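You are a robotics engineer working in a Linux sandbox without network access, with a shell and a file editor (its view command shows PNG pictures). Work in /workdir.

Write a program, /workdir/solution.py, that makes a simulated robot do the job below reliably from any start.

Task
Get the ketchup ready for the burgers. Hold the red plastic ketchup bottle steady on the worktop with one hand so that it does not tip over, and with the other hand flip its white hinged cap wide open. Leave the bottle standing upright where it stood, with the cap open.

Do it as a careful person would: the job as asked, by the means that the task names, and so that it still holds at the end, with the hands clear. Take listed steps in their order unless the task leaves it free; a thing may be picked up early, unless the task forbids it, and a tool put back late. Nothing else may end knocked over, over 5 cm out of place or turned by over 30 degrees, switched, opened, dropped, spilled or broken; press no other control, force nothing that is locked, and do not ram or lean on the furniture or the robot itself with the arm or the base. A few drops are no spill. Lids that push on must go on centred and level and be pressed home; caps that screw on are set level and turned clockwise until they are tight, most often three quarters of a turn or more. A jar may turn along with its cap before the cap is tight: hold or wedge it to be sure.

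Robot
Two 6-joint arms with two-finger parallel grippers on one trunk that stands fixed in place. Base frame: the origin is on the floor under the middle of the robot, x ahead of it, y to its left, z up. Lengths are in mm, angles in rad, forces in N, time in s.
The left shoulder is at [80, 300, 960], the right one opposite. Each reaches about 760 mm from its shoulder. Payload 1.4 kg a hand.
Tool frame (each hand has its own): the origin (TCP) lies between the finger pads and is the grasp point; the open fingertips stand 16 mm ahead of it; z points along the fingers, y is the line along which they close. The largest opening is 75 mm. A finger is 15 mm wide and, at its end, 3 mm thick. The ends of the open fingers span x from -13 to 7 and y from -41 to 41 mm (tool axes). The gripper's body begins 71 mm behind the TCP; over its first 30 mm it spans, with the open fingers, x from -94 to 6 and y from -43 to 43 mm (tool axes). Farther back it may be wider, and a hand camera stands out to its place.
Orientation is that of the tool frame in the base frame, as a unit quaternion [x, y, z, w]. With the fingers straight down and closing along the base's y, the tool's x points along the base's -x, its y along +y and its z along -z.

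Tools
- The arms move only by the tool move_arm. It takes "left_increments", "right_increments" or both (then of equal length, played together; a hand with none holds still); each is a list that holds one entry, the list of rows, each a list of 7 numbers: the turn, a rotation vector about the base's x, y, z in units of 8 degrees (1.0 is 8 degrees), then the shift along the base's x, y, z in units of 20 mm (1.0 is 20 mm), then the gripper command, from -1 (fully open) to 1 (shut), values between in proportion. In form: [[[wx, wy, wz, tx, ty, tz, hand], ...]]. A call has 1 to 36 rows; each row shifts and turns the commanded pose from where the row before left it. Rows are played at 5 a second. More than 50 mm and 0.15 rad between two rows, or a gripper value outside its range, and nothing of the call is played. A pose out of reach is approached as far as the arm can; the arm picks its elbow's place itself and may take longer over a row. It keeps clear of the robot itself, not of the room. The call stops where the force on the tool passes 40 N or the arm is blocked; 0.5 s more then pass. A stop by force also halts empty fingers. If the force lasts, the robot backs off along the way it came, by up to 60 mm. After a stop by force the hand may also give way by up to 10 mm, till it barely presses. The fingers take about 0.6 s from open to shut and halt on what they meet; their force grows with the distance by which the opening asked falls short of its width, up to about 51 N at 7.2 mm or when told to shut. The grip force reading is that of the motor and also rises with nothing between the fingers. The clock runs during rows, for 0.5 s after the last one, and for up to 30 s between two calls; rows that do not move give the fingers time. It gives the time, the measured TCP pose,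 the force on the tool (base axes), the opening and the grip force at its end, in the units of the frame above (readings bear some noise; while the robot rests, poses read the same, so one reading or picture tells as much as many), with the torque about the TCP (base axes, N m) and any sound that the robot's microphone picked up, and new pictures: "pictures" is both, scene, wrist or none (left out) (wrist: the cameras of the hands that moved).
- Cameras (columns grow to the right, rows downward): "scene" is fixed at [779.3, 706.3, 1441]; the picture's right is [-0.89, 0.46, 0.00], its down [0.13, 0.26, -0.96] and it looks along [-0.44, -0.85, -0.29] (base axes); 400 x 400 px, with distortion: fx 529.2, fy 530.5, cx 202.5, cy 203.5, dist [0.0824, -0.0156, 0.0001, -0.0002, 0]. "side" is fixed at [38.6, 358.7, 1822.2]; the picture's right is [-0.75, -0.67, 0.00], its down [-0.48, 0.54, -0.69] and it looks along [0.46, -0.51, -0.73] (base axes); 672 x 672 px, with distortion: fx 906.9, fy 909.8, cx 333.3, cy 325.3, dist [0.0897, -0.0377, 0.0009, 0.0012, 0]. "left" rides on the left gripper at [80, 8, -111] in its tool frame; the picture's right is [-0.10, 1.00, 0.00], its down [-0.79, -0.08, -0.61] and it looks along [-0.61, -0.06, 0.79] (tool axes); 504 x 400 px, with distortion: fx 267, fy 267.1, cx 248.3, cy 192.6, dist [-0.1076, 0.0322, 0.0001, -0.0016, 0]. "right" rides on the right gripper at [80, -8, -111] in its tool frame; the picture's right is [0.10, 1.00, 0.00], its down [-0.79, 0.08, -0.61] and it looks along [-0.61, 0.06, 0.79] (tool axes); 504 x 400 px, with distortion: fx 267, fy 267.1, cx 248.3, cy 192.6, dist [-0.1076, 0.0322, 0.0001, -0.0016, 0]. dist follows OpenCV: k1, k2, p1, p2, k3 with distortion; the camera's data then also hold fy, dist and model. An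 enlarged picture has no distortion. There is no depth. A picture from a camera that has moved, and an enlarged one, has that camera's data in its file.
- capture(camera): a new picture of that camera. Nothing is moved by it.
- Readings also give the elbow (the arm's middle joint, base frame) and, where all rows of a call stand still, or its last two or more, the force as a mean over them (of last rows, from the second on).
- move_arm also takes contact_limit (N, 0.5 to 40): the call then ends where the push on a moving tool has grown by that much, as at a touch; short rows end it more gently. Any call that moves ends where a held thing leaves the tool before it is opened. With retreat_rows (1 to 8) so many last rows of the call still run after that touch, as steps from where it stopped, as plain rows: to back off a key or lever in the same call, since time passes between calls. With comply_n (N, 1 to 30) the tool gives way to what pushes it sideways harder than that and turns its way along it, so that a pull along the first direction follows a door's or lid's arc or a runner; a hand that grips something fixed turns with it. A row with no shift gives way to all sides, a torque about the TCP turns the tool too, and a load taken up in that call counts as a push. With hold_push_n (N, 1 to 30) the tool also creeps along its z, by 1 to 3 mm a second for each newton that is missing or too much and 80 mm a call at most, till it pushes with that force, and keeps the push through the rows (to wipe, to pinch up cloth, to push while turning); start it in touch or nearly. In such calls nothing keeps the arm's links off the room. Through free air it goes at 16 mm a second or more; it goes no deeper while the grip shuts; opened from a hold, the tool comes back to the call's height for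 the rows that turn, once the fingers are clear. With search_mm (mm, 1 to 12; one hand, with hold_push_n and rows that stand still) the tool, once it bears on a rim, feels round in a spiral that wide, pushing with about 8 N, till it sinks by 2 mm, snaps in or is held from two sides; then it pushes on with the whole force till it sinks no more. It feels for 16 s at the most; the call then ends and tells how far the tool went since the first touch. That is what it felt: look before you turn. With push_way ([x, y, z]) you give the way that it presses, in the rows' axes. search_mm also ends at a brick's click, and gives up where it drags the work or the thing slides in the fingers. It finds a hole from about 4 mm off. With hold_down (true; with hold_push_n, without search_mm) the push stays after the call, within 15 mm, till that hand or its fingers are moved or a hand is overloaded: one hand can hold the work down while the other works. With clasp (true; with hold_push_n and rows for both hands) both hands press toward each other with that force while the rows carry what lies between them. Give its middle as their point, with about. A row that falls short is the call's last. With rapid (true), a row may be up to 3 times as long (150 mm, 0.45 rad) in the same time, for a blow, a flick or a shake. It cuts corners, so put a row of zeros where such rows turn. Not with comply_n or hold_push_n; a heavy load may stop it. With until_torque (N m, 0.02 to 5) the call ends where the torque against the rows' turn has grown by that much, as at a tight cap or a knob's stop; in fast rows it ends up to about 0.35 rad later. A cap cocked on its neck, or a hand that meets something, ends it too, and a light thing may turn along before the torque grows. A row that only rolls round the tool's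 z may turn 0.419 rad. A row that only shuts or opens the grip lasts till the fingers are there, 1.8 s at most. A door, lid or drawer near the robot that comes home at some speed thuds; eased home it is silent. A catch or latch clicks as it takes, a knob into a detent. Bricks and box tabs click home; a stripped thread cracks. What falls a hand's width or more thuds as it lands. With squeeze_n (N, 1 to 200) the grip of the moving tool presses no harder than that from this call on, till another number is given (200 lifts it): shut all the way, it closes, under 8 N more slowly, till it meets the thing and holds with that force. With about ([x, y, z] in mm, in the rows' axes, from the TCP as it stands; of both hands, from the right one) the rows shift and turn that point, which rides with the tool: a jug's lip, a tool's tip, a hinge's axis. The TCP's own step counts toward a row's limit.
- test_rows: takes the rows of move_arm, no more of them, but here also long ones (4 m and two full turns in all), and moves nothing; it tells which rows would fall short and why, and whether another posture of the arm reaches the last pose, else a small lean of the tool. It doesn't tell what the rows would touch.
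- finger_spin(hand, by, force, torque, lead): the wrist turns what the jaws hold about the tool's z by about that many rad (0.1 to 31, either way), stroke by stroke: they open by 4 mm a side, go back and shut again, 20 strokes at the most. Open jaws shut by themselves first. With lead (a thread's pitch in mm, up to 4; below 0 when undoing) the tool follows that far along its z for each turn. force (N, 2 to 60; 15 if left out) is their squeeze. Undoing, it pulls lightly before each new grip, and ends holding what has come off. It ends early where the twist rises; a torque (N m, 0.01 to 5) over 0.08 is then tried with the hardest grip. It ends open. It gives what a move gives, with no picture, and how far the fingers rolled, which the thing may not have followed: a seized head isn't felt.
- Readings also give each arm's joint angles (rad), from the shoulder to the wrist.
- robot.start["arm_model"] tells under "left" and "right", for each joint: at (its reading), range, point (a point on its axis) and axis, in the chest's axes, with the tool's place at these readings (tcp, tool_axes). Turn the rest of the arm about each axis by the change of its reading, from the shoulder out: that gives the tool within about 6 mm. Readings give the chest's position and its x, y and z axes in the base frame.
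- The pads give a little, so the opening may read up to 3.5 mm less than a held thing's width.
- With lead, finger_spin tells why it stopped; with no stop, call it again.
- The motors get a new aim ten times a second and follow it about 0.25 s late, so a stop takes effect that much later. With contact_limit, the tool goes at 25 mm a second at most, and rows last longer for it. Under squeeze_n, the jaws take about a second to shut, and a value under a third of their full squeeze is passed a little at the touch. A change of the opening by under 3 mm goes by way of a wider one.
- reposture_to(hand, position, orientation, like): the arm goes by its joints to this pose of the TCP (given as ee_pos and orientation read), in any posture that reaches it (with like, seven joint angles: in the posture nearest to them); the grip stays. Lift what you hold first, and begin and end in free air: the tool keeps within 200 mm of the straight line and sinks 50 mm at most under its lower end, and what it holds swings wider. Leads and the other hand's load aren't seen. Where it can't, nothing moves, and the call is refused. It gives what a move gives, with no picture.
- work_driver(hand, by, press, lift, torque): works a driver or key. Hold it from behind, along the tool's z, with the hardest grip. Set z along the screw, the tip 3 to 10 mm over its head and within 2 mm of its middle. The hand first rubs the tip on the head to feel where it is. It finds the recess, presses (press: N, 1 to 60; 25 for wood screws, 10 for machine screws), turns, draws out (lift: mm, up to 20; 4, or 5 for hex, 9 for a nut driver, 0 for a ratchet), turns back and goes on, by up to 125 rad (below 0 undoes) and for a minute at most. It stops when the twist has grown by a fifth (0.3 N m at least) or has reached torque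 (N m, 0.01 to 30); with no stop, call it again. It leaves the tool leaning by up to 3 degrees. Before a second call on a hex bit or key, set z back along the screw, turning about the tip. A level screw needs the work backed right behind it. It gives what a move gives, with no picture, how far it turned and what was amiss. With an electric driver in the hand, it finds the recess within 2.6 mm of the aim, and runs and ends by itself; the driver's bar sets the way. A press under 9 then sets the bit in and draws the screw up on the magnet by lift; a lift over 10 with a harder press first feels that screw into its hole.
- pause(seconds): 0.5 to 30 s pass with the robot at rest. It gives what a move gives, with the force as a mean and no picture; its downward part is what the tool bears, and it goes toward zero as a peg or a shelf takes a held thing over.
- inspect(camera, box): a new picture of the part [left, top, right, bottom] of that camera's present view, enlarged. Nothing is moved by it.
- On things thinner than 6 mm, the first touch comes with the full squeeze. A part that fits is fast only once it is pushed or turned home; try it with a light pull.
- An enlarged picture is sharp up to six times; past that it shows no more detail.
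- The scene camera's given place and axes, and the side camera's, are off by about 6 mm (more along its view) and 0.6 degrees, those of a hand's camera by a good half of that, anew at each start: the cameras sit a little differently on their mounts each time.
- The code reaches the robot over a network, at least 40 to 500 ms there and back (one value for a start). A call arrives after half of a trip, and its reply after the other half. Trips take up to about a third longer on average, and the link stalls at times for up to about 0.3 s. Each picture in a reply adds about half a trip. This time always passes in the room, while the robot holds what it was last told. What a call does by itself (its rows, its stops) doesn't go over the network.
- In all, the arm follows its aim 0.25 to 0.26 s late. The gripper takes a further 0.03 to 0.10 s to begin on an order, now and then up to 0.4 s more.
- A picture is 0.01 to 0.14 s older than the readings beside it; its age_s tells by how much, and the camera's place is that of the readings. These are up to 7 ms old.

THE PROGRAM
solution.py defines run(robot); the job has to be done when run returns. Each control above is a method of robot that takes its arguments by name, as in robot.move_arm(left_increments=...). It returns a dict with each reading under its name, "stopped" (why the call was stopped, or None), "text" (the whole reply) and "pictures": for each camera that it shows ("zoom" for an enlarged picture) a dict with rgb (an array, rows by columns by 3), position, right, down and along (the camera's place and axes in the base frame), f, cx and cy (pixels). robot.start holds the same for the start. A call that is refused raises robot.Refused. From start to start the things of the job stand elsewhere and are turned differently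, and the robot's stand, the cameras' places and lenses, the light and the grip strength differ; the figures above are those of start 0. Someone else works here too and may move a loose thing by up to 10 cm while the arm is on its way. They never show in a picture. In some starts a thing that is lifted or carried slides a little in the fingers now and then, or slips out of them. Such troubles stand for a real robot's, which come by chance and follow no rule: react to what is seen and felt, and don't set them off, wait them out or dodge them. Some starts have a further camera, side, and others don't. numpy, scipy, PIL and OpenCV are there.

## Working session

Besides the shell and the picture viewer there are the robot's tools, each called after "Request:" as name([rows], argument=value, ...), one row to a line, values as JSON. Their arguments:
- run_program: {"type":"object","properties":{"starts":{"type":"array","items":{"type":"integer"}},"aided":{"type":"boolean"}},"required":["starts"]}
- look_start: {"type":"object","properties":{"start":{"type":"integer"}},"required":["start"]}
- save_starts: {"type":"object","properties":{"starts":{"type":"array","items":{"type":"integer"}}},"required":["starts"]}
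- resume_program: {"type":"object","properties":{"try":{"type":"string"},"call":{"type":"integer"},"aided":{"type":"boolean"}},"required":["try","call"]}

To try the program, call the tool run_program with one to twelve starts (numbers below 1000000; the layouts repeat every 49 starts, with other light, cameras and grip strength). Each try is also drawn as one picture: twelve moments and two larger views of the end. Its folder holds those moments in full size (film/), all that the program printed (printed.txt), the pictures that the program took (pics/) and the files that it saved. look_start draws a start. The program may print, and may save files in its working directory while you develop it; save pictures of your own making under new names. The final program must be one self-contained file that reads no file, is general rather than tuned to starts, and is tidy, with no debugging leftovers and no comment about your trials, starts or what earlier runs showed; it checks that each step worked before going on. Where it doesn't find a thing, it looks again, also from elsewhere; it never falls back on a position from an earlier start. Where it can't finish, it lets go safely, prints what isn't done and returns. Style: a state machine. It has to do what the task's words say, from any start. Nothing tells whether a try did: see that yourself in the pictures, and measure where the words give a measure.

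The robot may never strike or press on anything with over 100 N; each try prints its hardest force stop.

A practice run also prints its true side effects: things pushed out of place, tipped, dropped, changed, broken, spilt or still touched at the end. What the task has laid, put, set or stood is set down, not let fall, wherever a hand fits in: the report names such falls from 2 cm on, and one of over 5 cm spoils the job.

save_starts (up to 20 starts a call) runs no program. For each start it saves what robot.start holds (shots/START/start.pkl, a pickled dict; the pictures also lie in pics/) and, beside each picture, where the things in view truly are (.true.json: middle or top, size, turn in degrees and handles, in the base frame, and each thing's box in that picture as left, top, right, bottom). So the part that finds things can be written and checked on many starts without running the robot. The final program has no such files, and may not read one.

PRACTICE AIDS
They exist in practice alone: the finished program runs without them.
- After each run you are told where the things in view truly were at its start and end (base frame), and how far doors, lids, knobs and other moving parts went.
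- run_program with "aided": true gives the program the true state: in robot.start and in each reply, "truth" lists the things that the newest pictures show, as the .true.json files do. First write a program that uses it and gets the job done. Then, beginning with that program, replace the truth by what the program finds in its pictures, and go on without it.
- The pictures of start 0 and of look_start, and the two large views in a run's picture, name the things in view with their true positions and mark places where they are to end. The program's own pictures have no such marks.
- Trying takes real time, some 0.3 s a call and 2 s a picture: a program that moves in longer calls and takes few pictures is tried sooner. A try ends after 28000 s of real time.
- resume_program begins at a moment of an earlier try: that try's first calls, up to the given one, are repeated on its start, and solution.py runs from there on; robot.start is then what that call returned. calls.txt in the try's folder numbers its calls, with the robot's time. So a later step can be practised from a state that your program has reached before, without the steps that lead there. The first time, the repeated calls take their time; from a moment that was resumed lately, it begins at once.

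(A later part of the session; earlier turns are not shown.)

```bash
cd /workdir && sed -n 750,994p solution.py
```

```text
    def examine(self):
        """Check the hold, measure the lid's angle and choose the stroke that suits it."""
        opener = self.opener
        if not self.holding():
            return State.RESTART
        self.steady()
        opener.opening = FULL_OPENING
        opener.settle(opener.at(*BEFORE_CAP), 5, 2)
        view = opener.track_neck() or opener.track_neck(60)
        if view is None:
            opener.move(opener.at(*FAR_FROM_CAP))
            return State.EXAMINE if opener.track_neck(60) else State.RESTART
        self.read_lid(opener, view)
        if self.lid_angle < UNLATCHED and self.visits[State.UNLATCH] <= self.visits[State.LIFT]:
            return State.UNLATCH
        if self.lid_angle < GAPING:
            return State.LIFT
        if self.swings < 3:
            return State.SWING if self.lid_angle < FULLY_OPEN else State.RELEASE
        if self.lid_angle < SWUNG:  # an outline that no swing moves belongs to the background
            return State.UNLATCH
        return State.SWING if self.lid_angle < WIDE_OPEN else State.RELEASE

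    def unlatch(self):
        """Pinch the collar and slide up, so that the pads push the lid off its catch."""
        opener = self.opener
        self.likely_angles, self.swings = range(SWUNG), 0
        pitch = next((pitch for pitch in PINCH_PITCHES
                      if opener.strain(opener.at(*ON_CAP, least_pitch=pitch)) < 0.85), 0)
        place = PINCH_PLACES[(self.visits[State.UNLATCH] - 1) % len(PINCH_PLACES)]
        opener.opening = AROUND_CAP
        opener.settle(opener.at(*BESIDE_CAP, least_pitch=pitch), 3, 2)
        opener.track_neck()
        if opener.settle(opener.at(*place, least_pitch=pitch), 2, 4) < 12:
            opener.opening = PINCHED
            opener.shift([0 * UP] * 2 + [15 * UP] * 3, squeeze_n=FULL_FORCE)
            opener.opening = AROUND_CAP
            opener.shift([15 * UP])
            if not opener.spread(AROUND_CAP):
                self.lack = "the fingers did not come off the cap, which is not wide open"
                return State.RESTART
        opener.draw_back(BEFORE_CAP[0])
        return State.EXAMINE

    def lift(self):
        """Run a fingertip up the collar's front, under the tab."""
        opener = self.opener
        self.likely_angles = range(SWUNG)
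        opener.settle(self.fingertip_at(15, -36, 176), 3, 2)
        opener.track_neck()
        opener.settle(self.fingertip_at(-2, -22, 172), 1.5, 3)
        inward = opener.bottle.axes[:, 1]
        for _ in range(4):
            opener.shift([14 * UP + 2.5 * inward] * 2)
            if opener.pose.place[2] > self.fingertip_at(0, -20, 198).place[2]:
                break
        opener.shift([7 * UP + 8 * inward] * 3)
        opener.draw_back(BEFORE_CAP[0])
        return State.EXAMINE

    def swing(self):
        """Push the lid over with a fingertip, which passes in under its rim and over the spout."""
        opener = self.opener
        self.likely_angles, self.swings = range(GAPING, 180), self.swings + 1
        entry = np.clip(180 + 41 * np.sin(np.radians(min(self.lid_angle, 90))), 202, 212)
        finish = 202 if self.lid_angle > SWUNG else 206
        opener.settle(self.fingertip_at(10, -36, entry + 2), 5, 2)
        opener.move(self.fingertip_at(-3, -35, entry + 2))
        opener.settle(self.fingertip_at(-3, -28, entry), 3, 4)
        for y in range(-22, 48, 7):  # in short steps, as the height strays on long ones
            height = np.interp(y, (-15, -2, 30, 48), (entry, 212, 213, finish))
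            opener.move(self.fingertip_at(-3, y, height))
        opener.settle(self.fingertip_at(-3, 48, finish), 4, 2)
        opener.move(self.fingertip_at(5, 15, 250))
        opener.draw_back(BEFORE_CAP[0])
        return State.EXAMINE

    def release(self):
        self.lack = "the fingers did not come off the bottle"
        return State.CHECK_BOTTLE if self.let_go() else State.GIVE_UP

    def check_bottle(self):
        holder = self.holder
        holder.move(holder.at(*FAR_FROM_BODY))
        if not holder.track(40):
            found = holder.seek(heading_of(self.home - holder.base)) is not None
            if not (found and holder.come_to(FAR_FROM_BODY)):
                self.lack = "the bottle is not seen standing upright"
                return State.GIVE_UP
        away = np.linalg.norm((self.home - holder.bottle.place)[:2])
        self.lack = f"the bottle stands about {away:.0f} mm from where it stood"
        return State.PUT_BACK if away > IN_PLACE else State.CHECK_CAP

    def put_back(self):
        """Slide the bottle home, with most of its weight taken off its foot."""
        holder = self.holder
        way = (self.home - holder.bottle.place) * [1, 1, 0]
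        if self.take_hold():
            holder.shift([6 * UP] * 3 + [way / 8] * 8 + [-6 * UP] * 3)
            holder.bottle = holder.bottle.shifted(way)
        return State.RELEASE

    def check_cap(self):
        holder = self.holder
        holder.settle(holder.at(*FAR_FROM_CAP), 5, 2)
        view = holder.track_neck()
        if view is None or self.read_lid(holder, view) < WIDE_OPEN:
            return State.RESTART
        holder.retire()
        print(f"Done: the bottle stands in place, its cap about {self.lid_angle} degrees open.")
        return State.END

    def restart(self):
        if not self.let_go():
            return State.GIVE_UP
        self.holder.retire()
        return State.SURVEY

    def give_up(self):
        print(f"Not done: {self.lack}.")
        if self.holder and self.let_go():
            self.holder.retire()
        return State.END

    # ------------------------------------------------------------ looking and planning

    def rough_place(self):
        for camera in ("scene", "side"):
            if camera in self.robot.start["pictures"]:
                bottle = find_bottle(View(self.robot.capture(camera=camera)["pictures"][camera]), 1)
                if bottle is not None:
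                    return bottle.place
        return None

    def read_lid(self, arm, view):
        self.lid_angle = measure_lid(view, arm.bottle, self.likely_angles)
        self.lack = f"the cap is open by only about {self.lid_angle} degrees"
        return self.lid_angle

    def assign(self, arms, turn, aside, pitch):
        """The holder faces a narrow side; the opener comes that far aside from facing the tab."""
        self.holder, self.opener = holder, opener = arms
        outward = heading_of(holder.bottle.place - holder.base)
        holder.heading = 0 if abs(wrap(holder.bottle.yaw - outward)) < 90 else 180
        self.turn_needed = -turn * np.sign(holder.base[1])
        opener.heading = 90 + aside * level(holder.heading)[0] + self.turn_needed
        holder.pitch, opener.pitch = 0, pitch

    def awkwardness(self, choice):
        """Grows as the arms near their limits or spread out toward the things at the sides."""
        self.assign(*choice)
        (holder, opener), turn, aside, pitch = choice
        cost = 0.012 * abs(turn) - 0.004 * pitch
        cost += 0.02 * max(60 - aside, 0) + (max(aside - 95, 0) / 18) ** 2
        hingeward = opener.bottle.spun(self.turn_needed).axes[:, 1]
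        past_hinge = opener.at(0, 220).shifted((44 + 39 * np.sin(np.radians(aside))) * hingeward)
        for arm, pose in ((holder, holder.at(*FAR_FROM_BODY)), (holder, holder.at(*ON_BODY)),
                          (holder, holder.at(*ON_BODY, self.turn_needed)),
                          (opener, opener.at(*FAR_FROM_CAP)), (opener, opener.at(*CLEAR_OF_CAP)),
                          (opener, opener.at(*ON_CAP, least_pitch=10)),
                          (opener, opener.at(0, 230)), (opener, past_hinge)):
            sprawl = abs(pose.out(WRIST_IN_TOOL)[1]) - abs(arm.base[1]) + 50
            cost += arm.strain(pose) ** 8 + (max(sprawl, 0) / 90) ** 2
        return cost

    def fingertip_at(self, short, y, height):
        """Pose of the open hand that puts the fingertip on the tab's side there."""
        opener, side = self.opener, level(self.holder.heading)[0]
        axes = opener.at(0, 0).axes
        tip = opener.bottle.out([-short * level(opener.heading)[0], y, height])
        return Pose(tip - axes @ [6.5, side * 39, 16], axes)

    # ------------------------------------------------------------ holding

    def holding(self):
        return self.holder.squeeze > 4 and 25 < self.holder.width < 60

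    def take_hold(self):
        holder = self.holder
        for place, span in ((BEFORE_BODY, 20), (ON_BODY, 9)):
            holder.settle(holder.at(*place), span / 5, 3)
            if not holder.track(span):
                return False
        if holder.settle(holder.at(*ON_BODY)) > 20:
            return False
        holder.grip(0, squeeze_n=HOLD_FORCE)
        self.grip_height = holder.pose.place[2]
        return self.holding()

    def turn_bottle(self, goal):
        """Turn the held bottle on its foot, to goal degrees from how it stood; tells if it did."""
        holder = self.holder
        for _ in range(3):
            rest = goal - self.turn_made
            if abs(rest) < 8:
                return True
            angles = np.linspace(0, rest, int(abs(rest) / 5) + 2)
            holder.follow([holder.at(*ON_BODY, around) for around in angles])
            turn, shift = holder.at(*ON_BODY).way_to(holder.pose)
            holder.bottle = holder.bottle.shifted(shift * UP)  # heights read anew in a new posture
            for arm in self.arms:
                arm.bottle = arm.bottle.spun(turn[2])
            self.opener.heading -= turn[2]
            self.turn_made += turn[2]
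            self.steady()
        return abs(goal - self.turn_made) < 20

    def steady(self):
        holder = self.holder
        goal = holder.at(*ON_BODY)
        if np.linalg.norm(goal.place - holder.pose.place) > 3:
            holder.move(goal, 8)

    def straighten(self):
        """Bring the holder down over the bottle's foot, so that it does not tip when let go."""
        holder, most = self.holder, np.inf
        for _ in range(3):
            bottle = holder.sight_held(*ON_BODY)
            if bottle is None:
                return
            overhang = ON_BODY[1] * bottle.axes[:, 2] * [1, 1, 0]
            if not SAFE_OVERHANG < np.linalg.norm(overhang) < most:
                return
            most = 0.8 * np.linalg.norm(overhang)  # if it shrinks less, the foot is being dragged
            raised = max(holder.pose.place[2] - self.grip_height, 0)
            holder.shift([-(raised + 10) * UP] + [-overhang / 3] * 3 + [0 * UP, 10 * UP])

    def let_go(self):
        """Take both hands off the bottle; tells whether their fingers came open."""
        holder, opener = self.holder, self.opener
        if opener.opening < FULL_OPENING and not opener.spread(FULL_OPENING):
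            return False
        opener.retire()
        if self.holding():
            self.turn_bottle(0)
            self.straighten()
        self.turn_made = 0.0
        if not holder.spread(FULL_OPENING):  # at once, as the soft wall catches on a slow finger
            return False
        holder.draw_back(FAR_FROM_CAP[0])
        return True


def run(robot):
    Job(robot).run()
```

View /workdir/runs/100_start7043/film.png

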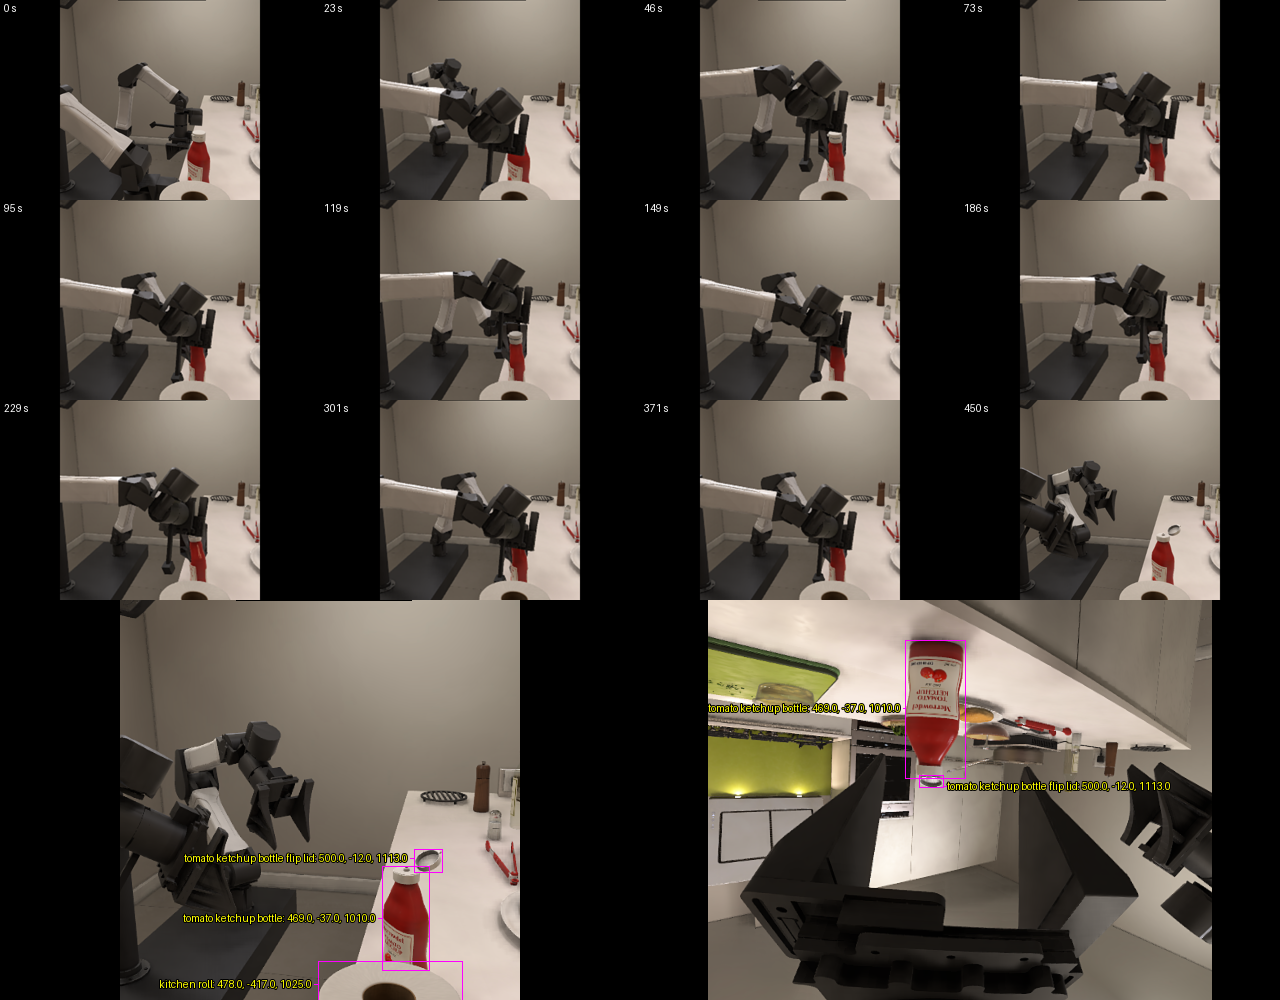

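Request:
run_program(starts=[7007,7008,7009,7010,7011,7012,7013,7014,7015,7016,7017,7018])

```text
start 7007: the program ran to its end; ended at 115 s after 87 calls; force stops 1, the hardest at 40 N; side effects: none; picture: runs/101_start7007/film.png
truly, at the start (base frame, mm): tomato ketchup bottle middle [514.0, 23.0, 1008.0], turned 153.0 degrees; tomato ketchup bottle flip lid middle [514.0, 23.0, 1110.0], turned to -0.0 degrees (shut 0.0, open 150.0); kitchen roll middle [478.0, -517.0, 1025.0], turned -60.0 degrees; tongs middle [668.0, 466.0, 925.0], turned 92.0 degrees; bun top middle [731.0, 182.0, 931.0]
truly, at the end (base frame, mm): tomato ketchup bottle middle [512.0, 19.0, 1010.0]; tomato ketchup bottle flip lid middle [493.0, -16.0, 1113.0], turned to 150.0 degrees (shut 0.0, open 150.0); kitchen roll middle [478.0, -517.0, 1025.0], turned -60.0 degrees
truly, parts that move: tomato ketchup bottle flip lid turns from 0 (shut) to 150 (open) degrees: -0 at the start, -0 to 150 on the way, 150 at the end
Done: the bottle stands in place, its cap about 150 degrees open.

start 7008: the program ran to its end; ended at 108 s after 101 calls; force stops 0; side effects: none; picture: runs/101_start7008/film.png
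truly, at the start (base frame, mm): tomato ketchup bottle middle [579.0, -108.0, 1008.0], turned -1.0 degrees; tomato ketchup bottle flip lid middle [579.0, -108.0, 1110.0], turned to -0.0 degrees (shut 0.0, open 150.0); kitchen roll middle [478.0, -417.0, 1025.0], turned -60.0 degrees; dish brush middle [450.0, -625.0, 930.0], turned -78.0 degrees; bun top middle [731.0, 282.0, 931.0]; serving platter middle [732.0, 225.0, 920.0], turned -90.0 degrees; tongs middle [668.0, 566.0, 925.0], turned 92.0 degrees; bun top middle [731.0, 169.0, 931.0]
truly, at the end (base frame, mm): tomato ketchup bottle middle [582.0, -101.0, 1010.0]; tomato ketchup bottle flip lid middle [581.0, -62.0, 1113.0], turned to 150.0 degrees (shut 0.0, open 150.0); kitchen roll middle [478.0, -417.0, 1025.0], turned -60.0 degrees
truly, parts that move: tomato ketchup bottle flip lid turns from 0 (shut) to 150 (open) degrees: -0 at the start, -0 to 150 on the way, 150 at the end; tap spout turns from -35 (shut) to 35 (open) degrees: 0 at the start, 0 to 0 on the way, 0 at the end; tap lever turns from 0 (shut) to 50 (open) degrees: -0 at the start, -0 to -0 on the way, -0 at the end
Done: the bottle stands in place, its cap about 150 degrees open.

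start 7009: the program ran to its end; ended at 95 s after 88 calls; force stops 1, the hardest at 40 N; side effects: none; picture: runs/101_start7009/film.png
truly, at the start (base frame, mm): tomato ketchup bottle middle [491.0, 28.0, 1008.0], turned -16.0 degrees; tomato ketchup bottle flip lid middle [491.0, 28.0, 1110.0], turned to -0.0 degrees (shut 0.0, open 150.0); kitchen roll middle [478.0, -417.0, 1025.0], turned -60.0 degrees; dish brush middle [450.0, -625.0, 930.0], turned -78.0 degrees; bun top middle [731.0, 282.0, 931.0]; serving platter middle [732.0, 225.0, 920.0], turned -90.0 degrees; tongs middle [668.0, 566.0, 925.0], turned 92.0 degrees; bun top middle [731.0, 169.0, 931.0]
truly, at the end (base frame, mm): tomato ketchup bottle middle [495.0, 30.0, 1010.0]; tomato ketchup bottle flip lid middle [506.0, 68.0, 1113.0], turned to 150.0 degrees (shut 0.0, open 150.0); kitchen roll middle [478.0, -417.0, 1025.0], turned -60.0 degrees
truly, parts that move: tomato ketchup bottle flip lid turns from 0 (shut) to 150 (open) degrees: -0 at the start, -0 to 150 on the way, 150 at the end
Done: the bottle stands in place, its cap about 150 degrees open.

start 7010: the program ran to its end; ended at 109 s after 103 calls; force stops 1, the hardest at 40 N; side effects: none; picture: runs/101_start7010/film.png
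truly, at the start (base frame, mm): tomato ketchup bottle middle [463.0, -44.0, 1008.0], turned -18.0 degrees; tomato ketchup bottle flip lid middle [463.0, -44.0, 1110.0], turned to -0.0 degrees (shut 0.0, open 150.0); kitchen roll middle [478.0, -417.0, 1025.0], turned -60.0 degrees; dish brush middle [450.0, -625.0, 930.0], turned -78.0 degrees; bun top middle [731.0, 282.0, 931.0]; serving platter middle [732.0, 225.0, 920.0], turned -90.0 degrees; tongs middle [668.0, 566.0, 925.0], turned 92.0 degrees; bun top middle [731.0, 169.0, 931.0]
truly, at the end (base frame, mm): tomato ketchup bottle middle [467.0, -38.0, 1010.0]; tomato ketchup bottle flip lid middle [479.0, -1.0, 1113.0], turned to 150.0 degrees (shut 0.0, open 150.0); kitchen roll middle [478.0, -417.0, 1025.0], turned -60.0 degrees
truly, parts that move: tomato ketchup bottle flip lid turns from 0 (shut) to 150 (open) degrees: -0 at the start, -0 to 150 on the way, 150 at the end
Done: the bottle stands in place, its cap about 150 degrees open.

start 7011: the program ran to its end; ended at 102 s after 106 calls; force stops 0; side effects: none; picture: runs/101_start7011/film.png
truly, at the start (base frame, mm): tomato ketchup bottle middle [484.0, 46.0, 1008.0], turned 179.0 degrees; tomato ketchup bottle flip lid middle [484.0, 46.0, 1110.0], turned to -0.0 degrees (shut 0.0, open 150.0); kitchen roll middle [528.0, -417.0, 1025.0], turned -60.0 degrees; dish brush middle [500.0, -625.0, 930.0], turned -78.0 degrees
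truly, at the end (base frame, mm): tomato ketchup bottle middle [495.0, 38.0, 1010.0]; tomato ketchup bottle flip lid middle [490.0, -1.0, 1113.0], turned to 150.0 degrees (shut 0.0, open 150.0); kitchen roll middle [528.0, -417.0, 1025.0], turned -60.0 degrees
truly, parts that move: tomato ketchup bottle flip lid turns from 0 (shut) to 150 (open) degrees: -0 at the start, -0 to 150 on the way, 150 at the end
Done: the bottle stands in place, its cap about 150 degrees open.

start 7012: the program ran to its end; ended at 155 s after 145 calls; force stops 0; side effects: none; picture: runs/101_start7012/film.png
truly, at the start (base frame, mm): tomato ketchup bottle middle [492.0, 102.0, 1008.0], turned 9.0 degrees; tomato ketchup bottle flip lid middle [492.0, 102.0, 1110.0], turned to -0.0 degrees (shut 0.0, open 150.0); kitchen roll middle [428.0, -417.0, 1025.0], turned -60.0 degrees; dish brush middle [400.0, -625.0, 930.0], turned -78.0 degrees; washing-up liquid middle [410.0, -800.0, 979.0], turned -90.0 degrees; bun top middle [681.0, 282.0, 931.0]; serving platter middle [682.0, 225.0, 920.0], turned -90.0 degrees; sponge middle [550.0, -680.0, 926.0]; bun top middle [681.0, 169.0, 931.0]; tongs middle [618.0, 566.0, 925.0], turned 92.0 degrees
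truly, at the end (base frame, mm): tomato ketchup bottle middle [498.0, 103.0, 1010.0]; tomato ketchup bottle flip lid middle [493.0, 142.0, 1113.0], turned to 150.0 degrees (shut 0.0, open 150.0); kitchen roll middle [428.0, -417.0, 1025.0], turned -60.0 degrees; bun top middle [681.0, 169.0, 931.0]
truly, parts that move: tomato ketchup bottle flip lid turns from 0 (shut) to 150 (open) degrees: -0 at the start, -0 to 150 on the way, 150 at the end; washing-up liquid pump slides from 0 (shut) to 13 (open) mm: -0 at the start, -0 to -0 on the way, -0 at the end
Done: the bottle stands in place, its cap about 150 degrees open.

start 7013: the program ran to its end; ended at 95 s after 88 calls; force stops 0; side effects: none; picture: runs/101_start7013/film.png
truly, at the start (base frame, mm): tomato ketchup bottle middle [516.0, 191.0, 1008.0], turned 144.0 degrees; tomato ketchup bottle flip lid middle [516.0, 191.0, 1110.0], turned to -0.0 degrees (shut 0.0, open 150.0); kitchen roll middle [478.0, -367.0, 1025.0], turned -60.0 degrees; dish brush middle [450.0, -575.0, 930.0], turned -78.0 degrees; serving platter middle [732.0, 275.0, 920.0], turned -90.0 degrees; bun top middle [731.0, 332.0, 931.0]; bun top middle [731.0, 219.0, 931.0]
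truly, at the end (base frame, mm): tomato ketchup bottle middle [514.0, 191.0, 1010.0]; tomato ketchup bottle flip lid middle [490.0, 160.0, 1113.0], turned to 150.0 degrees (shut 0.0, open 150.0); kitchen roll middle [478.0, -367.0, 1025.0], turned -60.0 degrees
truly, parts that move: tomato ketchup bottle flip lid turns from 0 (shut) to 150 (open) degrees: -0 at the start, -0 to 150 on the way, 150 at the end
Done: the bottle stands in place, its cap about 150 degrees open.

start 7014: the program ran to its end; ended at 77 s after 81 calls; force stops 1, the hardest at 40 N; side effects: none; picture: runs/101_start7014/film.png
truly, at the start (base frame, mm): tomato ketchup bottle middle [455.0, -66.0, 1008.0], turned -116.0 degrees; tomato ketchup bottle flip lid middle [455.0, -66.0, 1110.0], turned to -0.0 degrees (shut 0.0, open 150.0); kitchen roll middle [478.0, -417.0, 1025.0], turned -60.0 degrees; dish brush middle [450.0, -625.0, 930.0], turned -78.0 degrees; bun top middle [731.0, 282.0, 931.0]; serving platter middle [732.0, 225.0, 920.0], turned -90.0 degrees; tongs middle [668.0, 566.0, 925.0], turned 92.0 degrees; bun top middle [731.0, 169.0, 931.0]
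truly, at the end (base frame, mm): tomato ketchup bottle middle [455.0, -66.0, 1010.0]; tomato ketchup bottle flip lid middle [490.0, -85.0, 1113.0], turned to 150.0 degrees (shut 0.0, open 150.0); kitchen roll middle [478.0, -417.0, 1025.0], turned -60.0 degrees
truly, parts that move: tomato ketchup bottle flip lid turns from 0 (shut) to 150 (open) degrees: -0 at the start, -0 to 150 on the way, 150 at the end
Done: the bottle stands in place, its cap about 150 degrees open.

start 7015: the program ran to its end; ended at 106 s after 101 calls; force stops 0; side effects: none; picture: runs/101_start7015/film.png
truly, at the start (base frame, mm): tomato ketchup bottle middle [527.0, 145.0, 1008.0], turned 120.0 degrees; tomato ketchup bottle flip lid middle [527.0, 145.0, 1110.0], turned to -0.0 degrees (shut 0.0, open 150.0); kitchen roll middle [478.0, -367.0, 1025.0], turned -60.0 degrees; dish brush middle [450.0, -575.0, 930.0], turned -78.0 degrees; serving platter middle [732.0, 275.0, 920.0], turned -90.0 degrees; bun top middle [731.0, 332.0, 931.0]; bun top middle [731.0, 219.0, 931.0]
truly, at the end (base frame, mm): tomato ketchup bottle middle [527.0, 150.0, 1010.0]; tomato ketchup bottle flip lid middle [491.0, 133.0, 1113.0], turned to 150.0 degrees (shut 0.0, open 150.0); kitchen roll middle [478.0, -367.0, 1025.0], turned -60.0 degrees
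truly, parts that move: tomato ketchup bottle flip lid turns from 0 (shut) to 150 (open) degrees: -0 at the start, -0 to 150 on the way, 150 at the end
Done: the bottle stands in place, its cap about 150 degrees open.

start 7016: the program ran to its end; ended at 98 s after 98 calls; force stops 0; side effects: none; picture: runs/101_start7016/film.png
truly, at the start (base frame, mm): tomato ketchup bottle middle [490.0, -22.0, 1008.0], turned 37.0 degrees; tomato ketchup bottle flip lid middle [490.0, -22.0, 1110.0], turned to -0.0 degrees (shut 0.0, open 150.0); kitchen roll middle [528.0, -367.0, 1025.0], turned -60.0 degrees; dish brush middle [500.0, -575.0, 930.0], turned -78.0 degrees
truly, at the end (base frame, mm): tomato ketchup bottle middle [481.0, -17.0, 1010.0]; tomato ketchup bottle flip lid middle [455.0, 13.0, 1113.0], turned to 150.0 degrees (shut 0.0, open 150.0); kitchen roll middle [528.0, -367.0, 1025.0], turned -60.0 degrees
truly, parts that move: tomato ketchup bottle flip lid turns from 0 (shut) to 150 (open) degrees: -0 at the start, -0 to 150 on the way, 150 at the end
Done: the bottle stands in place, its cap about 150 degrees open.

start 7017: the program ran to its end; ended at 105 s after 88 calls; force stops 0; side effects: none; picture: runs/101_start7017/film.png
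truly, at the start (base frame, mm): tomato ketchup bottle middle [443.0, -111.0, 1008.0], turned -156.0 degrees; tomato ketchup bottle flip lid middle [443.0, -111.0, 1110.0], turned to -0.0 degrees (shut 0.0, open 150.0); kitchen roll middle [428.0, -417.0, 1025.0], turned -60.0 degrees; dish brush middle [400.0, -625.0, 930.0], turned -78.0 degrees; bun top middle [681.0, 282.0, 931.0]; washing-up liquid middle [410.0, -800.0, 979.0], turned -90.0 degrees; serving platter middle [682.0, 225.0, 920.0], turned -90.0 degrees; washing-up liquid pump middle [420.0, -800.0, 1079.0], slid to -0.0 (shut 0.0, open 13.0); bun top middle [681.0, 169.0, 931.0]; sponge middle [550.0, -680.0, 926.0]; tongs middle [618.0, 566.0, 925.0], turned 92.0 degrees; tap lever middle [654.0, -595.0, 965.0], turned to -0.0 degrees (shut 0.0, open 50.0)
truly, at the end (base frame, mm): tomato ketchup bottle middle [452.0, -119.0, 1010.0]; tomato ketchup bottle flip lid middle [466.0, -156.0, 1113.0], turned to 150.0 degrees (shut 0.0, open 150.0); kitchen roll middle [428.0, -417.0, 1025.0], turned -60.0 degrees
truly, parts that move: tomato ketchup bottle flip lid turns from 0 (shut) to 150 (open) degrees: -0 at the start, -0 to 150 on the way, 150 at the end; washing-up liquid pump slides from 0 (shut) to 13 (open) mm: -0 at the start, -0 to -0 on the way, -0 at the end; tap lever turns from 0 (shut) to 50 (open) degrees: -0 at the start, -0 to -0 on the way, -0 at the end
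Done: the bottle stands in place, its cap about 150 degrees open.

start 7018: the program ran to its end; ended at 142 s after 121 calls; force stops 0; side effects: none; picture: runs/101_start7018/film.png
truly, at the start (base frame, mm): tomato ketchup bottle middle [489.0, 70.0, 1008.0], turned 47.0 degrees; tomato ketchup bottle flip lid middle [489.0, 70.0, 1110.0], turned to -0.0 degrees (shut 0.0, open 150.0); kitchen roll middle [528.0, -367.0, 1025.0], turned -60.0 degrees; dish brush middle [500.0, -575.0, 930.0], turned -78.0 degrees
truly, at the end (base frame, mm): tomato ketchup bottle middle [474.0, 66.0, 1010.0]; tomato ketchup bottle flip lid middle [441.0, 88.0, 1113.0], turned to 150.0 degrees (shut 0.0, open 150.0); kitchen roll middle [528.0, -367.0, 1025.0], turned -60.0 degrees
truly, parts that move: tomato ketchup bottle flip lid turns from 0 (shut) to 150 (open) degrees: -0 at the start, -0 to 150 on the way, 150 at the end
Done: the bottle stands in place, its cap about 147 degrees open.
```

Request:
run_program(starts=[7019,7020,7021,7022,7023,7024,7025,7026,7027,7028,7029,7030])

```text
start 7019: the program ran to its end; ended at 98 s after 100 calls; force stops 0; side effects: none; picture: runs/102_start7019/film.png
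truly, at the start (base frame, mm): tomato ketchup bottle middle [588.0, -122.0, 1008.0], turned -164.0 degrees; tomato ketchup bottle flip lid middle [588.0, -122.0, 1110.0], turned to -0.0 degrees (shut 0.0, open 150.0); kitchen roll middle [478.0, -467.0, 1025.0], turned -60.0 degrees; dish brush middle [450.0, -675.0, 930.0], turned -78.0 degrees; serving platter middle [732.0, 175.0, 920.0], turned -90.0 degrees
truly, at the end (base frame, mm): tomato ketchup bottle middle [589.0, -130.0, 1010.0]; tomato ketchup bottle flip lid middle [598.0, -169.0, 1113.0], turned to 150.0 degrees (shut 0.0, open 150.0); kitchen roll middle [478.0, -467.0, 1025.0], turned -60.0 degrees
truly, parts that move: tomato ketchup bottle flip lid turns from 0 (shut) to 150 (open) degrees: -0 at the start, -0 to 150 on the way, 150 at the end
Done: the bottle stands in place, its cap about 150 degrees open.

start 7020: the program ran to its end; ended at 155 s after 148 calls; force stops 0; side effects: none; picture: runs/102_start7020/film.png
truly, at the start (base frame, mm): tomato ketchup bottle middle [586.0, -27.0, 1008.0], turned 14.0 degrees; tomato ketchup bottle flip lid middle [586.0, -27.0, 1110.0], turned to -0.0 degrees (shut 0.0, open 150.0); kitchen roll middle [578.0, -417.0, 1025.0], turned -60.0 degrees; dish brush middle [550.0, -625.0, 930.0], turned -78.0 degrees; bun top middle [831.0, 282.0, 931.0]; serving platter middle [832.0, 225.0, 920.0], turned -90.0 degrees
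truly, at the end (base frame, mm): tomato ketchup bottle middle [572.0, -17.0, 1010.0]; tomato ketchup bottle flip lid middle [561.0, 21.0, 1113.0], turned to 150.0 degrees (shut 0.0, open 150.0); kitchen roll middle [578.0, -417.0, 1025.0], turned -60.0 degrees
truly, parts that move: tomato ketchup bottle flip lid turns from 0 (shut) to 150 (open) degrees: -0 at the start, -0 to 150 on the way, 150 at the end
Done: the bottle stands in place, its cap about 153 degrees open.

start 7021: the program ran to its end; ended at 103 s after 87 calls; force stops 0; side effects: none; picture: runs/102_start7021/film.png
truly, at the start (base frame, mm): tomato ketchup bottle middle [465.0, -37.0, 1008.0], turned 78.0 degrees; tomato ketchup bottle flip lid middle [465.0, -37.0, 1110.0], turned to -0.0 degrees (shut 0.0, open 150.0); kitchen roll middle [528.0, -467.0, 1025.0], turned -60.0 degrees
truly, at the end (base frame, mm): tomato ketchup bottle middle [458.0, -32.0, 1010.0]; tomato ketchup bottle flip lid middle [419.0, -30.0, 1113.0], turned to 150.0 degrees (shut 0.0, open 150.0); kitchen roll middle [528.0, -467.0, 1025.0], turned -60.0 degrees
truly, parts that move: tomato ketchup bottle flip lid turns from 0 (shut) to 150 (open) degrees: -0 at the start, -0 to 150 on the way, 150 at the end
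Done: the bottle stands in place, its cap about 147 degrees open.

start 7022: the program ran to its end; ended at 97 s after 96 calls; force stops 1, the hardest at 40 N; side effects: none; picture: runs/102_start7022/film.png
truly, at the start (base frame, mm): tomato ketchup bottle middle [483.0, 98.0, 1008.0], turned -148.0 degrees; tomato ketchup bottle flip lid middle [483.0, 98.0, 1110.0], turned to -0.0 degrees (shut 0.0, open 150.0); kitchen roll middle [478.0, -467.0, 1025.0], turned -60.0 degrees; tongs middle [668.0, 516.0, 925.0], turned 92.0 degrees; dish brush middle [450.0, -675.0, 930.0], turned -78.0 degrees; bun top middle [731.0, 232.0, 931.0]; serving platter middle [732.0, 175.0, 920.0], turned -90.0 degrees
truly, at the end (base frame, mm): tomato ketchup bottle middle [491.0, 88.0, 1010.0]; tomato ketchup bottle flip lid middle [505.0, 52.0, 1113.0], turned to 150.0 degrees (shut 0.0, open 150.0); kitchen roll middle [478.0, -467.0, 1025.0], turned -60.0 degrees
truly, parts that move: tomato ketchup bottle flip lid turns from 0 (shut) to 150 (open) degrees: -0 at the start, -0 to 150 on the way, 150 at the end
Done: the bottle stands in place, its cap about 150 degrees open.

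start 7023: the program ran to its end; ended at 115 s after 86 calls; force stops 1, the hardest at 40 N; side effects: none; picture: runs/102_start7023/film.png
truly, at the start (base frame, mm): tomato ketchup bottle middle [498.0, 55.0, 1008.0], turned 86.0 degrees; tomato ketchup bottle flip lid middle [498.0, 55.0, 1110.0], turned to -0.0 degrees (shut 0.0, open 150.0); kitchen roll middle [478.0, -417.0, 1025.0], turned -60.0 degrees; dish brush middle [450.0, -625.0, 930.0], turned -78.0 degrees; bun top middle [731.0, 282.0, 931.0]; serving platter middle [732.0, 225.0, 920.0], turned -90.0 degrees; tongs middle [668.0, 566.0, 925.0], turned 92.0 degrees; bun top middle [731.0, 169.0, 931.0]
truly, at the end (base frame, mm): tomato ketchup bottle middle [492.0, 54.0, 1010.0]; tomato ketchup bottle flip lid middle [453.0, 47.0, 1113.0], turned to 150.0 degrees (shut 0.0, open 150.0); kitchen roll middle [478.0, -417.0, 1025.0], turned -60.0 degrees
truly, parts that move: tomato ketchup bottle flip lid turns from 0 (shut) to 150 (open) degrees: -0 at the start, -0 to 150 on the way, 150 at the end
Done: the bottle stands in place, its cap about 150 degrees open.

start 7024: the program ran to its end; ended at 129 s after 103 calls; force stops 1, the hardest at 40 N; side effects: none; picture: runs/102_start7024/film.png
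truly, at the start (base frame, mm): tomato ketchup bottle middle [537.0, 65.0, 1008.0], turned -47.0 degrees; tomato ketchup bottle flip lid middle [537.0, 65.0, 1110.0], turned to -0.0 degrees (shut 0.0, open 150.0); kitchen roll middle [478.0, -467.0, 1025.0], turned -60.0 degrees; tongs middle [668.0, 516.0, 925.0], turned 92.0 degrees; bun top middle [731.0, 232.0, 931.0]; serving platter middle [732.0, 175.0, 920.0], turned -90.0 degrees
truly, at the end (base frame, mm): tomato ketchup bottle middle [544.0, 68.0, 1010.0]; tomato ketchup bottle flip lid middle [572.0, 96.0, 1113.0], turned to 150.0 degrees (shut 0.0, open 150.0); kitchen roll middle [478.0, -467.0, 1025.0], turned -60.0 degrees
truly, parts that move: tomato ketchup bottle flip lid turns from 0 (shut) to 150 (open) degrees: -0 at the start, -0 to 150 on the way, 150 at the end
Done: the bottle stands in place, its cap about 150 degrees open.

start 7025: the program ran to its end; ended at 83 s after 64 calls; force stops 0; side effects: none; picture: runs/102_start7025/film.png
truly, at the start (base frame, mm): tomato ketchup bottle middle [492.0, 137.0, 1008.0], turned -153.0 degrees; tomato ketchup bottle flip lid middle [492.0, 137.0, 1110.0], turned to -0.0 degrees (shut 0.0, open 150.0); kitchen roll middle [478.0, -417.0, 1025.0], turned -60.0 degrees; dish brush middle [450.0, -625.0, 930.0], turned -78.0 degrees; bun top middle [731.0, 282.0, 931.0]; serving platter middle [732.0, 225.0, 920.0], turned -90.0 degrees; bun top middle [731.0, 169.0, 931.0]
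truly, at the end (base frame, mm): tomato ketchup bottle middle [492.0, 137.0, 1008.0], turned -153.0 degrees; tomato ketchup bottle flip lid middle [492.0, 137.0, 1110.0], turned to -0.0 degrees (shut 0.0, open 150.0)
truly, parts that move: tomato ketchup bottle flip lid turns from 0 (shut) to 150 (open) degrees: -0 at the start, -0 to -0 on the way, -0 at the end
Not done: no upright ketchup bottle is in sight, so its cap was not opened.

start 7026: the program ran to its end; ended at 87 s after 90 calls; force stops 1, the hardest at 40 N; side effects: none; picture: runs/102_start7026/film.png
truly, at the start (base frame, mm): tomato ketchup bottle middle [473.0, 43.0, 1008.0], turned 154.0 degrees; tomato ketchup bottle flip lid middle [473.0, 43.0, 1110.0], turned to -0.0 degrees (shut 0.0, open 150.0); kitchen roll middle [528.0, -417.0, 1025.0], turned -60.0 degrees; dish brush middle [500.0, -625.0, 930.0], turned -78.0 degrees
truly, at the end (base frame, mm): tomato ketchup bottle middle [461.0, 46.0, 1010.0]; tomato ketchup bottle flip lid middle [440.0, 13.0, 1113.0], turned to 150.0 degrees (shut 0.0, open 150.0); kitchen roll middle [528.0, -417.0, 1025.0], turned -60.0 degrees
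truly, parts that move: tomato ketchup bottle flip lid turns from 0 (shut) to 150 (open) degrees: -0 at the start, -0 to 150 on the way, 150 at the end
Done: the bottle stands in place, its cap about 150 degrees open.

start 7027: the program ran to its end; ended at 90 s after 88 calls; force stops 0; side effects: none; picture: runs/102_start7027/film.png
truly, at the start (base frame, mm): tomato ketchup bottle middle [639.0, 53.0, 1005.0], turned -135.0 degrees; tomato ketchup bottle flip lid middle [638.0, 53.0, 1108.0], turned to -0.0 degrees (shut 0.0, open 150.0); kitchen roll middle [428.0, -367.0, 1025.0], turned -60.0 degrees; dish brush middle [400.0, -575.0, 930.0], turned -78.0 degrees; washing-up liquid middle [410.0, -750.0, 979.0], turned -90.0 degrees; washing-up liquid pump middle [420.0, -750.0, 1079.0], slid to -0.0 (shut 0.0, open 13.0); sponge middle [550.0, -630.0, 926.0]; bun top middle [681.0, 332.0, 931.0]; serving platter middle [682.0, 275.0, 920.0], turned -90.0 degrees; bun top middle [681.0, 219.0, 931.0]; tap lever middle [654.0, -545.0, 965.0], turned to -0.0 degrees (shut 0.0, open 50.0); tongs middle [618.0, 616.0, 925.0], turned 92.0 degrees
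truly, at the end (base frame, mm): tomato ketchup bottle middle [648.0, 43.0, 1007.0]; tomato ketchup bottle flip lid middle [673.0, 12.0, 1111.0], turned to 150.0 degrees (shut 0.0, open 150.0); kitchen roll middle [428.0, -367.0, 1025.0], turned -60.0 degrees; bun top middle [681.0, 219.0, 931.0]
truly, parts that move: tomato ketchup bottle flip lid turns from 0 (shut) to 150 (open) degrees: -0 at the start, -0 to 150 on the way, 150 at the end; washing-up liquid pump slides from 0 (shut) to 13 (open) mm: -0 at the start, -0 to -0 on the way, -0 at the end; tap lever turns from 0 (shut) to 50 (open) degrees: -0 at the start, -0 to -0 on the way, -0 at the end
Done: the bottle stands in place, its cap about 147 degrees open.

start 7028: the program ran to its end; ended at 100 s after 100 calls; force stops 0; side effects: none; picture: runs/102_start7028/film.png
truly, at the start (base frame, mm): tomato ketchup bottle middle [535.0, 56.0, 1008.0], turned -49.0 degrees; tomato ketchup bottle flip lid middle [535.0, 56.0, 1110.0], turned to -0.0 degrees (shut 0.0, open 150.0); kitchen roll middle [528.0, -467.0, 1025.0], turned -60.0 degrees
truly, at the end (base frame, mm): tomato ketchup bottle middle [535.0, 55.0, 1010.0]; tomato ketchup bottle flip lid middle [565.0, 80.0, 1113.0], turned to 150.0 degrees (shut 0.0, open 150.0); kitchen roll middle [528.0, -467.0, 1025.0], turned -60.0 degrees
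truly, parts that move: tomato ketchup bottle flip lid turns from 0 (shut) to 150 (open) degrees: -0 at the start, -0 to 150 on the way, 150 at the end
Done: the bottle stands in place, its cap about 150 degrees open.

start 7029: the program ran to its end; ended at 85 s after 87 calls; force stops 1, the hardest at 40 N; side effects: none; picture: runs/102_start7029/film.png
truly, at the start (base frame, mm): tomato ketchup bottle middle [487.0, -82.0, 1008.0], turned 38.0 degrees; tomato ketchup bottle flip lid middle [487.0, -82.0, 1110.0], turned to -0.0 degrees (shut 0.0, open 150.0); kitchen roll middle [478.0, -417.0, 1025.0], turned -60.0 degrees; bun top middle [731.0, 282.0, 931.0]; serving platter middle [732.0, 225.0, 920.0], turned -90.0 degrees; tongs middle [668.0, 566.0, 925.0], turned 92.0 degrees; bun top middle [731.0, 169.0, 931.0]
truly, at the end (base frame, mm): tomato ketchup bottle middle [481.0, -75.0, 1010.0]; tomato ketchup bottle flip lid middle [455.0, -45.0, 1113.0], turned to 150.0 degrees (shut 0.0, open 150.0); kitchen roll middle [478.0, -417.0, 1025.0], turned -60.0 degrees
truly, parts that move: tomato ketchup bottle flip lid turns from 0 (shut) to 150 (open) degrees: -0 at the start, -0 to 150 on the way, 150 at the end
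Done: the bottle stands in place, its cap about 150 degrees open.

start 7030: the program ran to its end; ended at 99 s after 101 calls; force stops 1, the hardest at 40 N; side effects: none; picture: runs/102_start7030/film.png
truly, at the start (base frame, mm): tomato ketchup bottle middle [520.0, 55.0, 1008.0], turned 1.0 degrees; tomato ketchup bottle flip lid middle [520.0, 55.0, 1110.0], turned to -0.0 degrees (shut 0.0, open 150.0); kitchen roll middle [478.0, -417.0, 1025.0], turned -60.0 degrees; dish brush middle [450.0, -625.0, 930.0], turned -78.0 degrees; bun top middle [731.0, 282.0, 931.0]; serving platter middle [732.0, 225.0, 920.0], turned -90.0 degrees; tongs middle [668.0, 566.0, 925.0], turned 92.0 degrees; bun top middle [731.0, 169.0, 931.0]
truly, at the end (base frame, mm): tomato ketchup bottle middle [522.0, 58.0, 1010.0]; tomato ketchup bottle flip lid middle [522.0, 98.0, 1113.0], turned to 150.0 degrees (shut 0.0, open 150.0); kitchen roll middle [478.0, -417.0, 1025.0], turned -60.0 degrees
truly, parts that move: tomato ketchup bottle flip lid turns from 0 (shut) to 150 (open) degrees: -0 at the start, -0 to 150 on the way, 150 at the end
Done: the bottle stands in place, its cap about 150 degrees open.
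```

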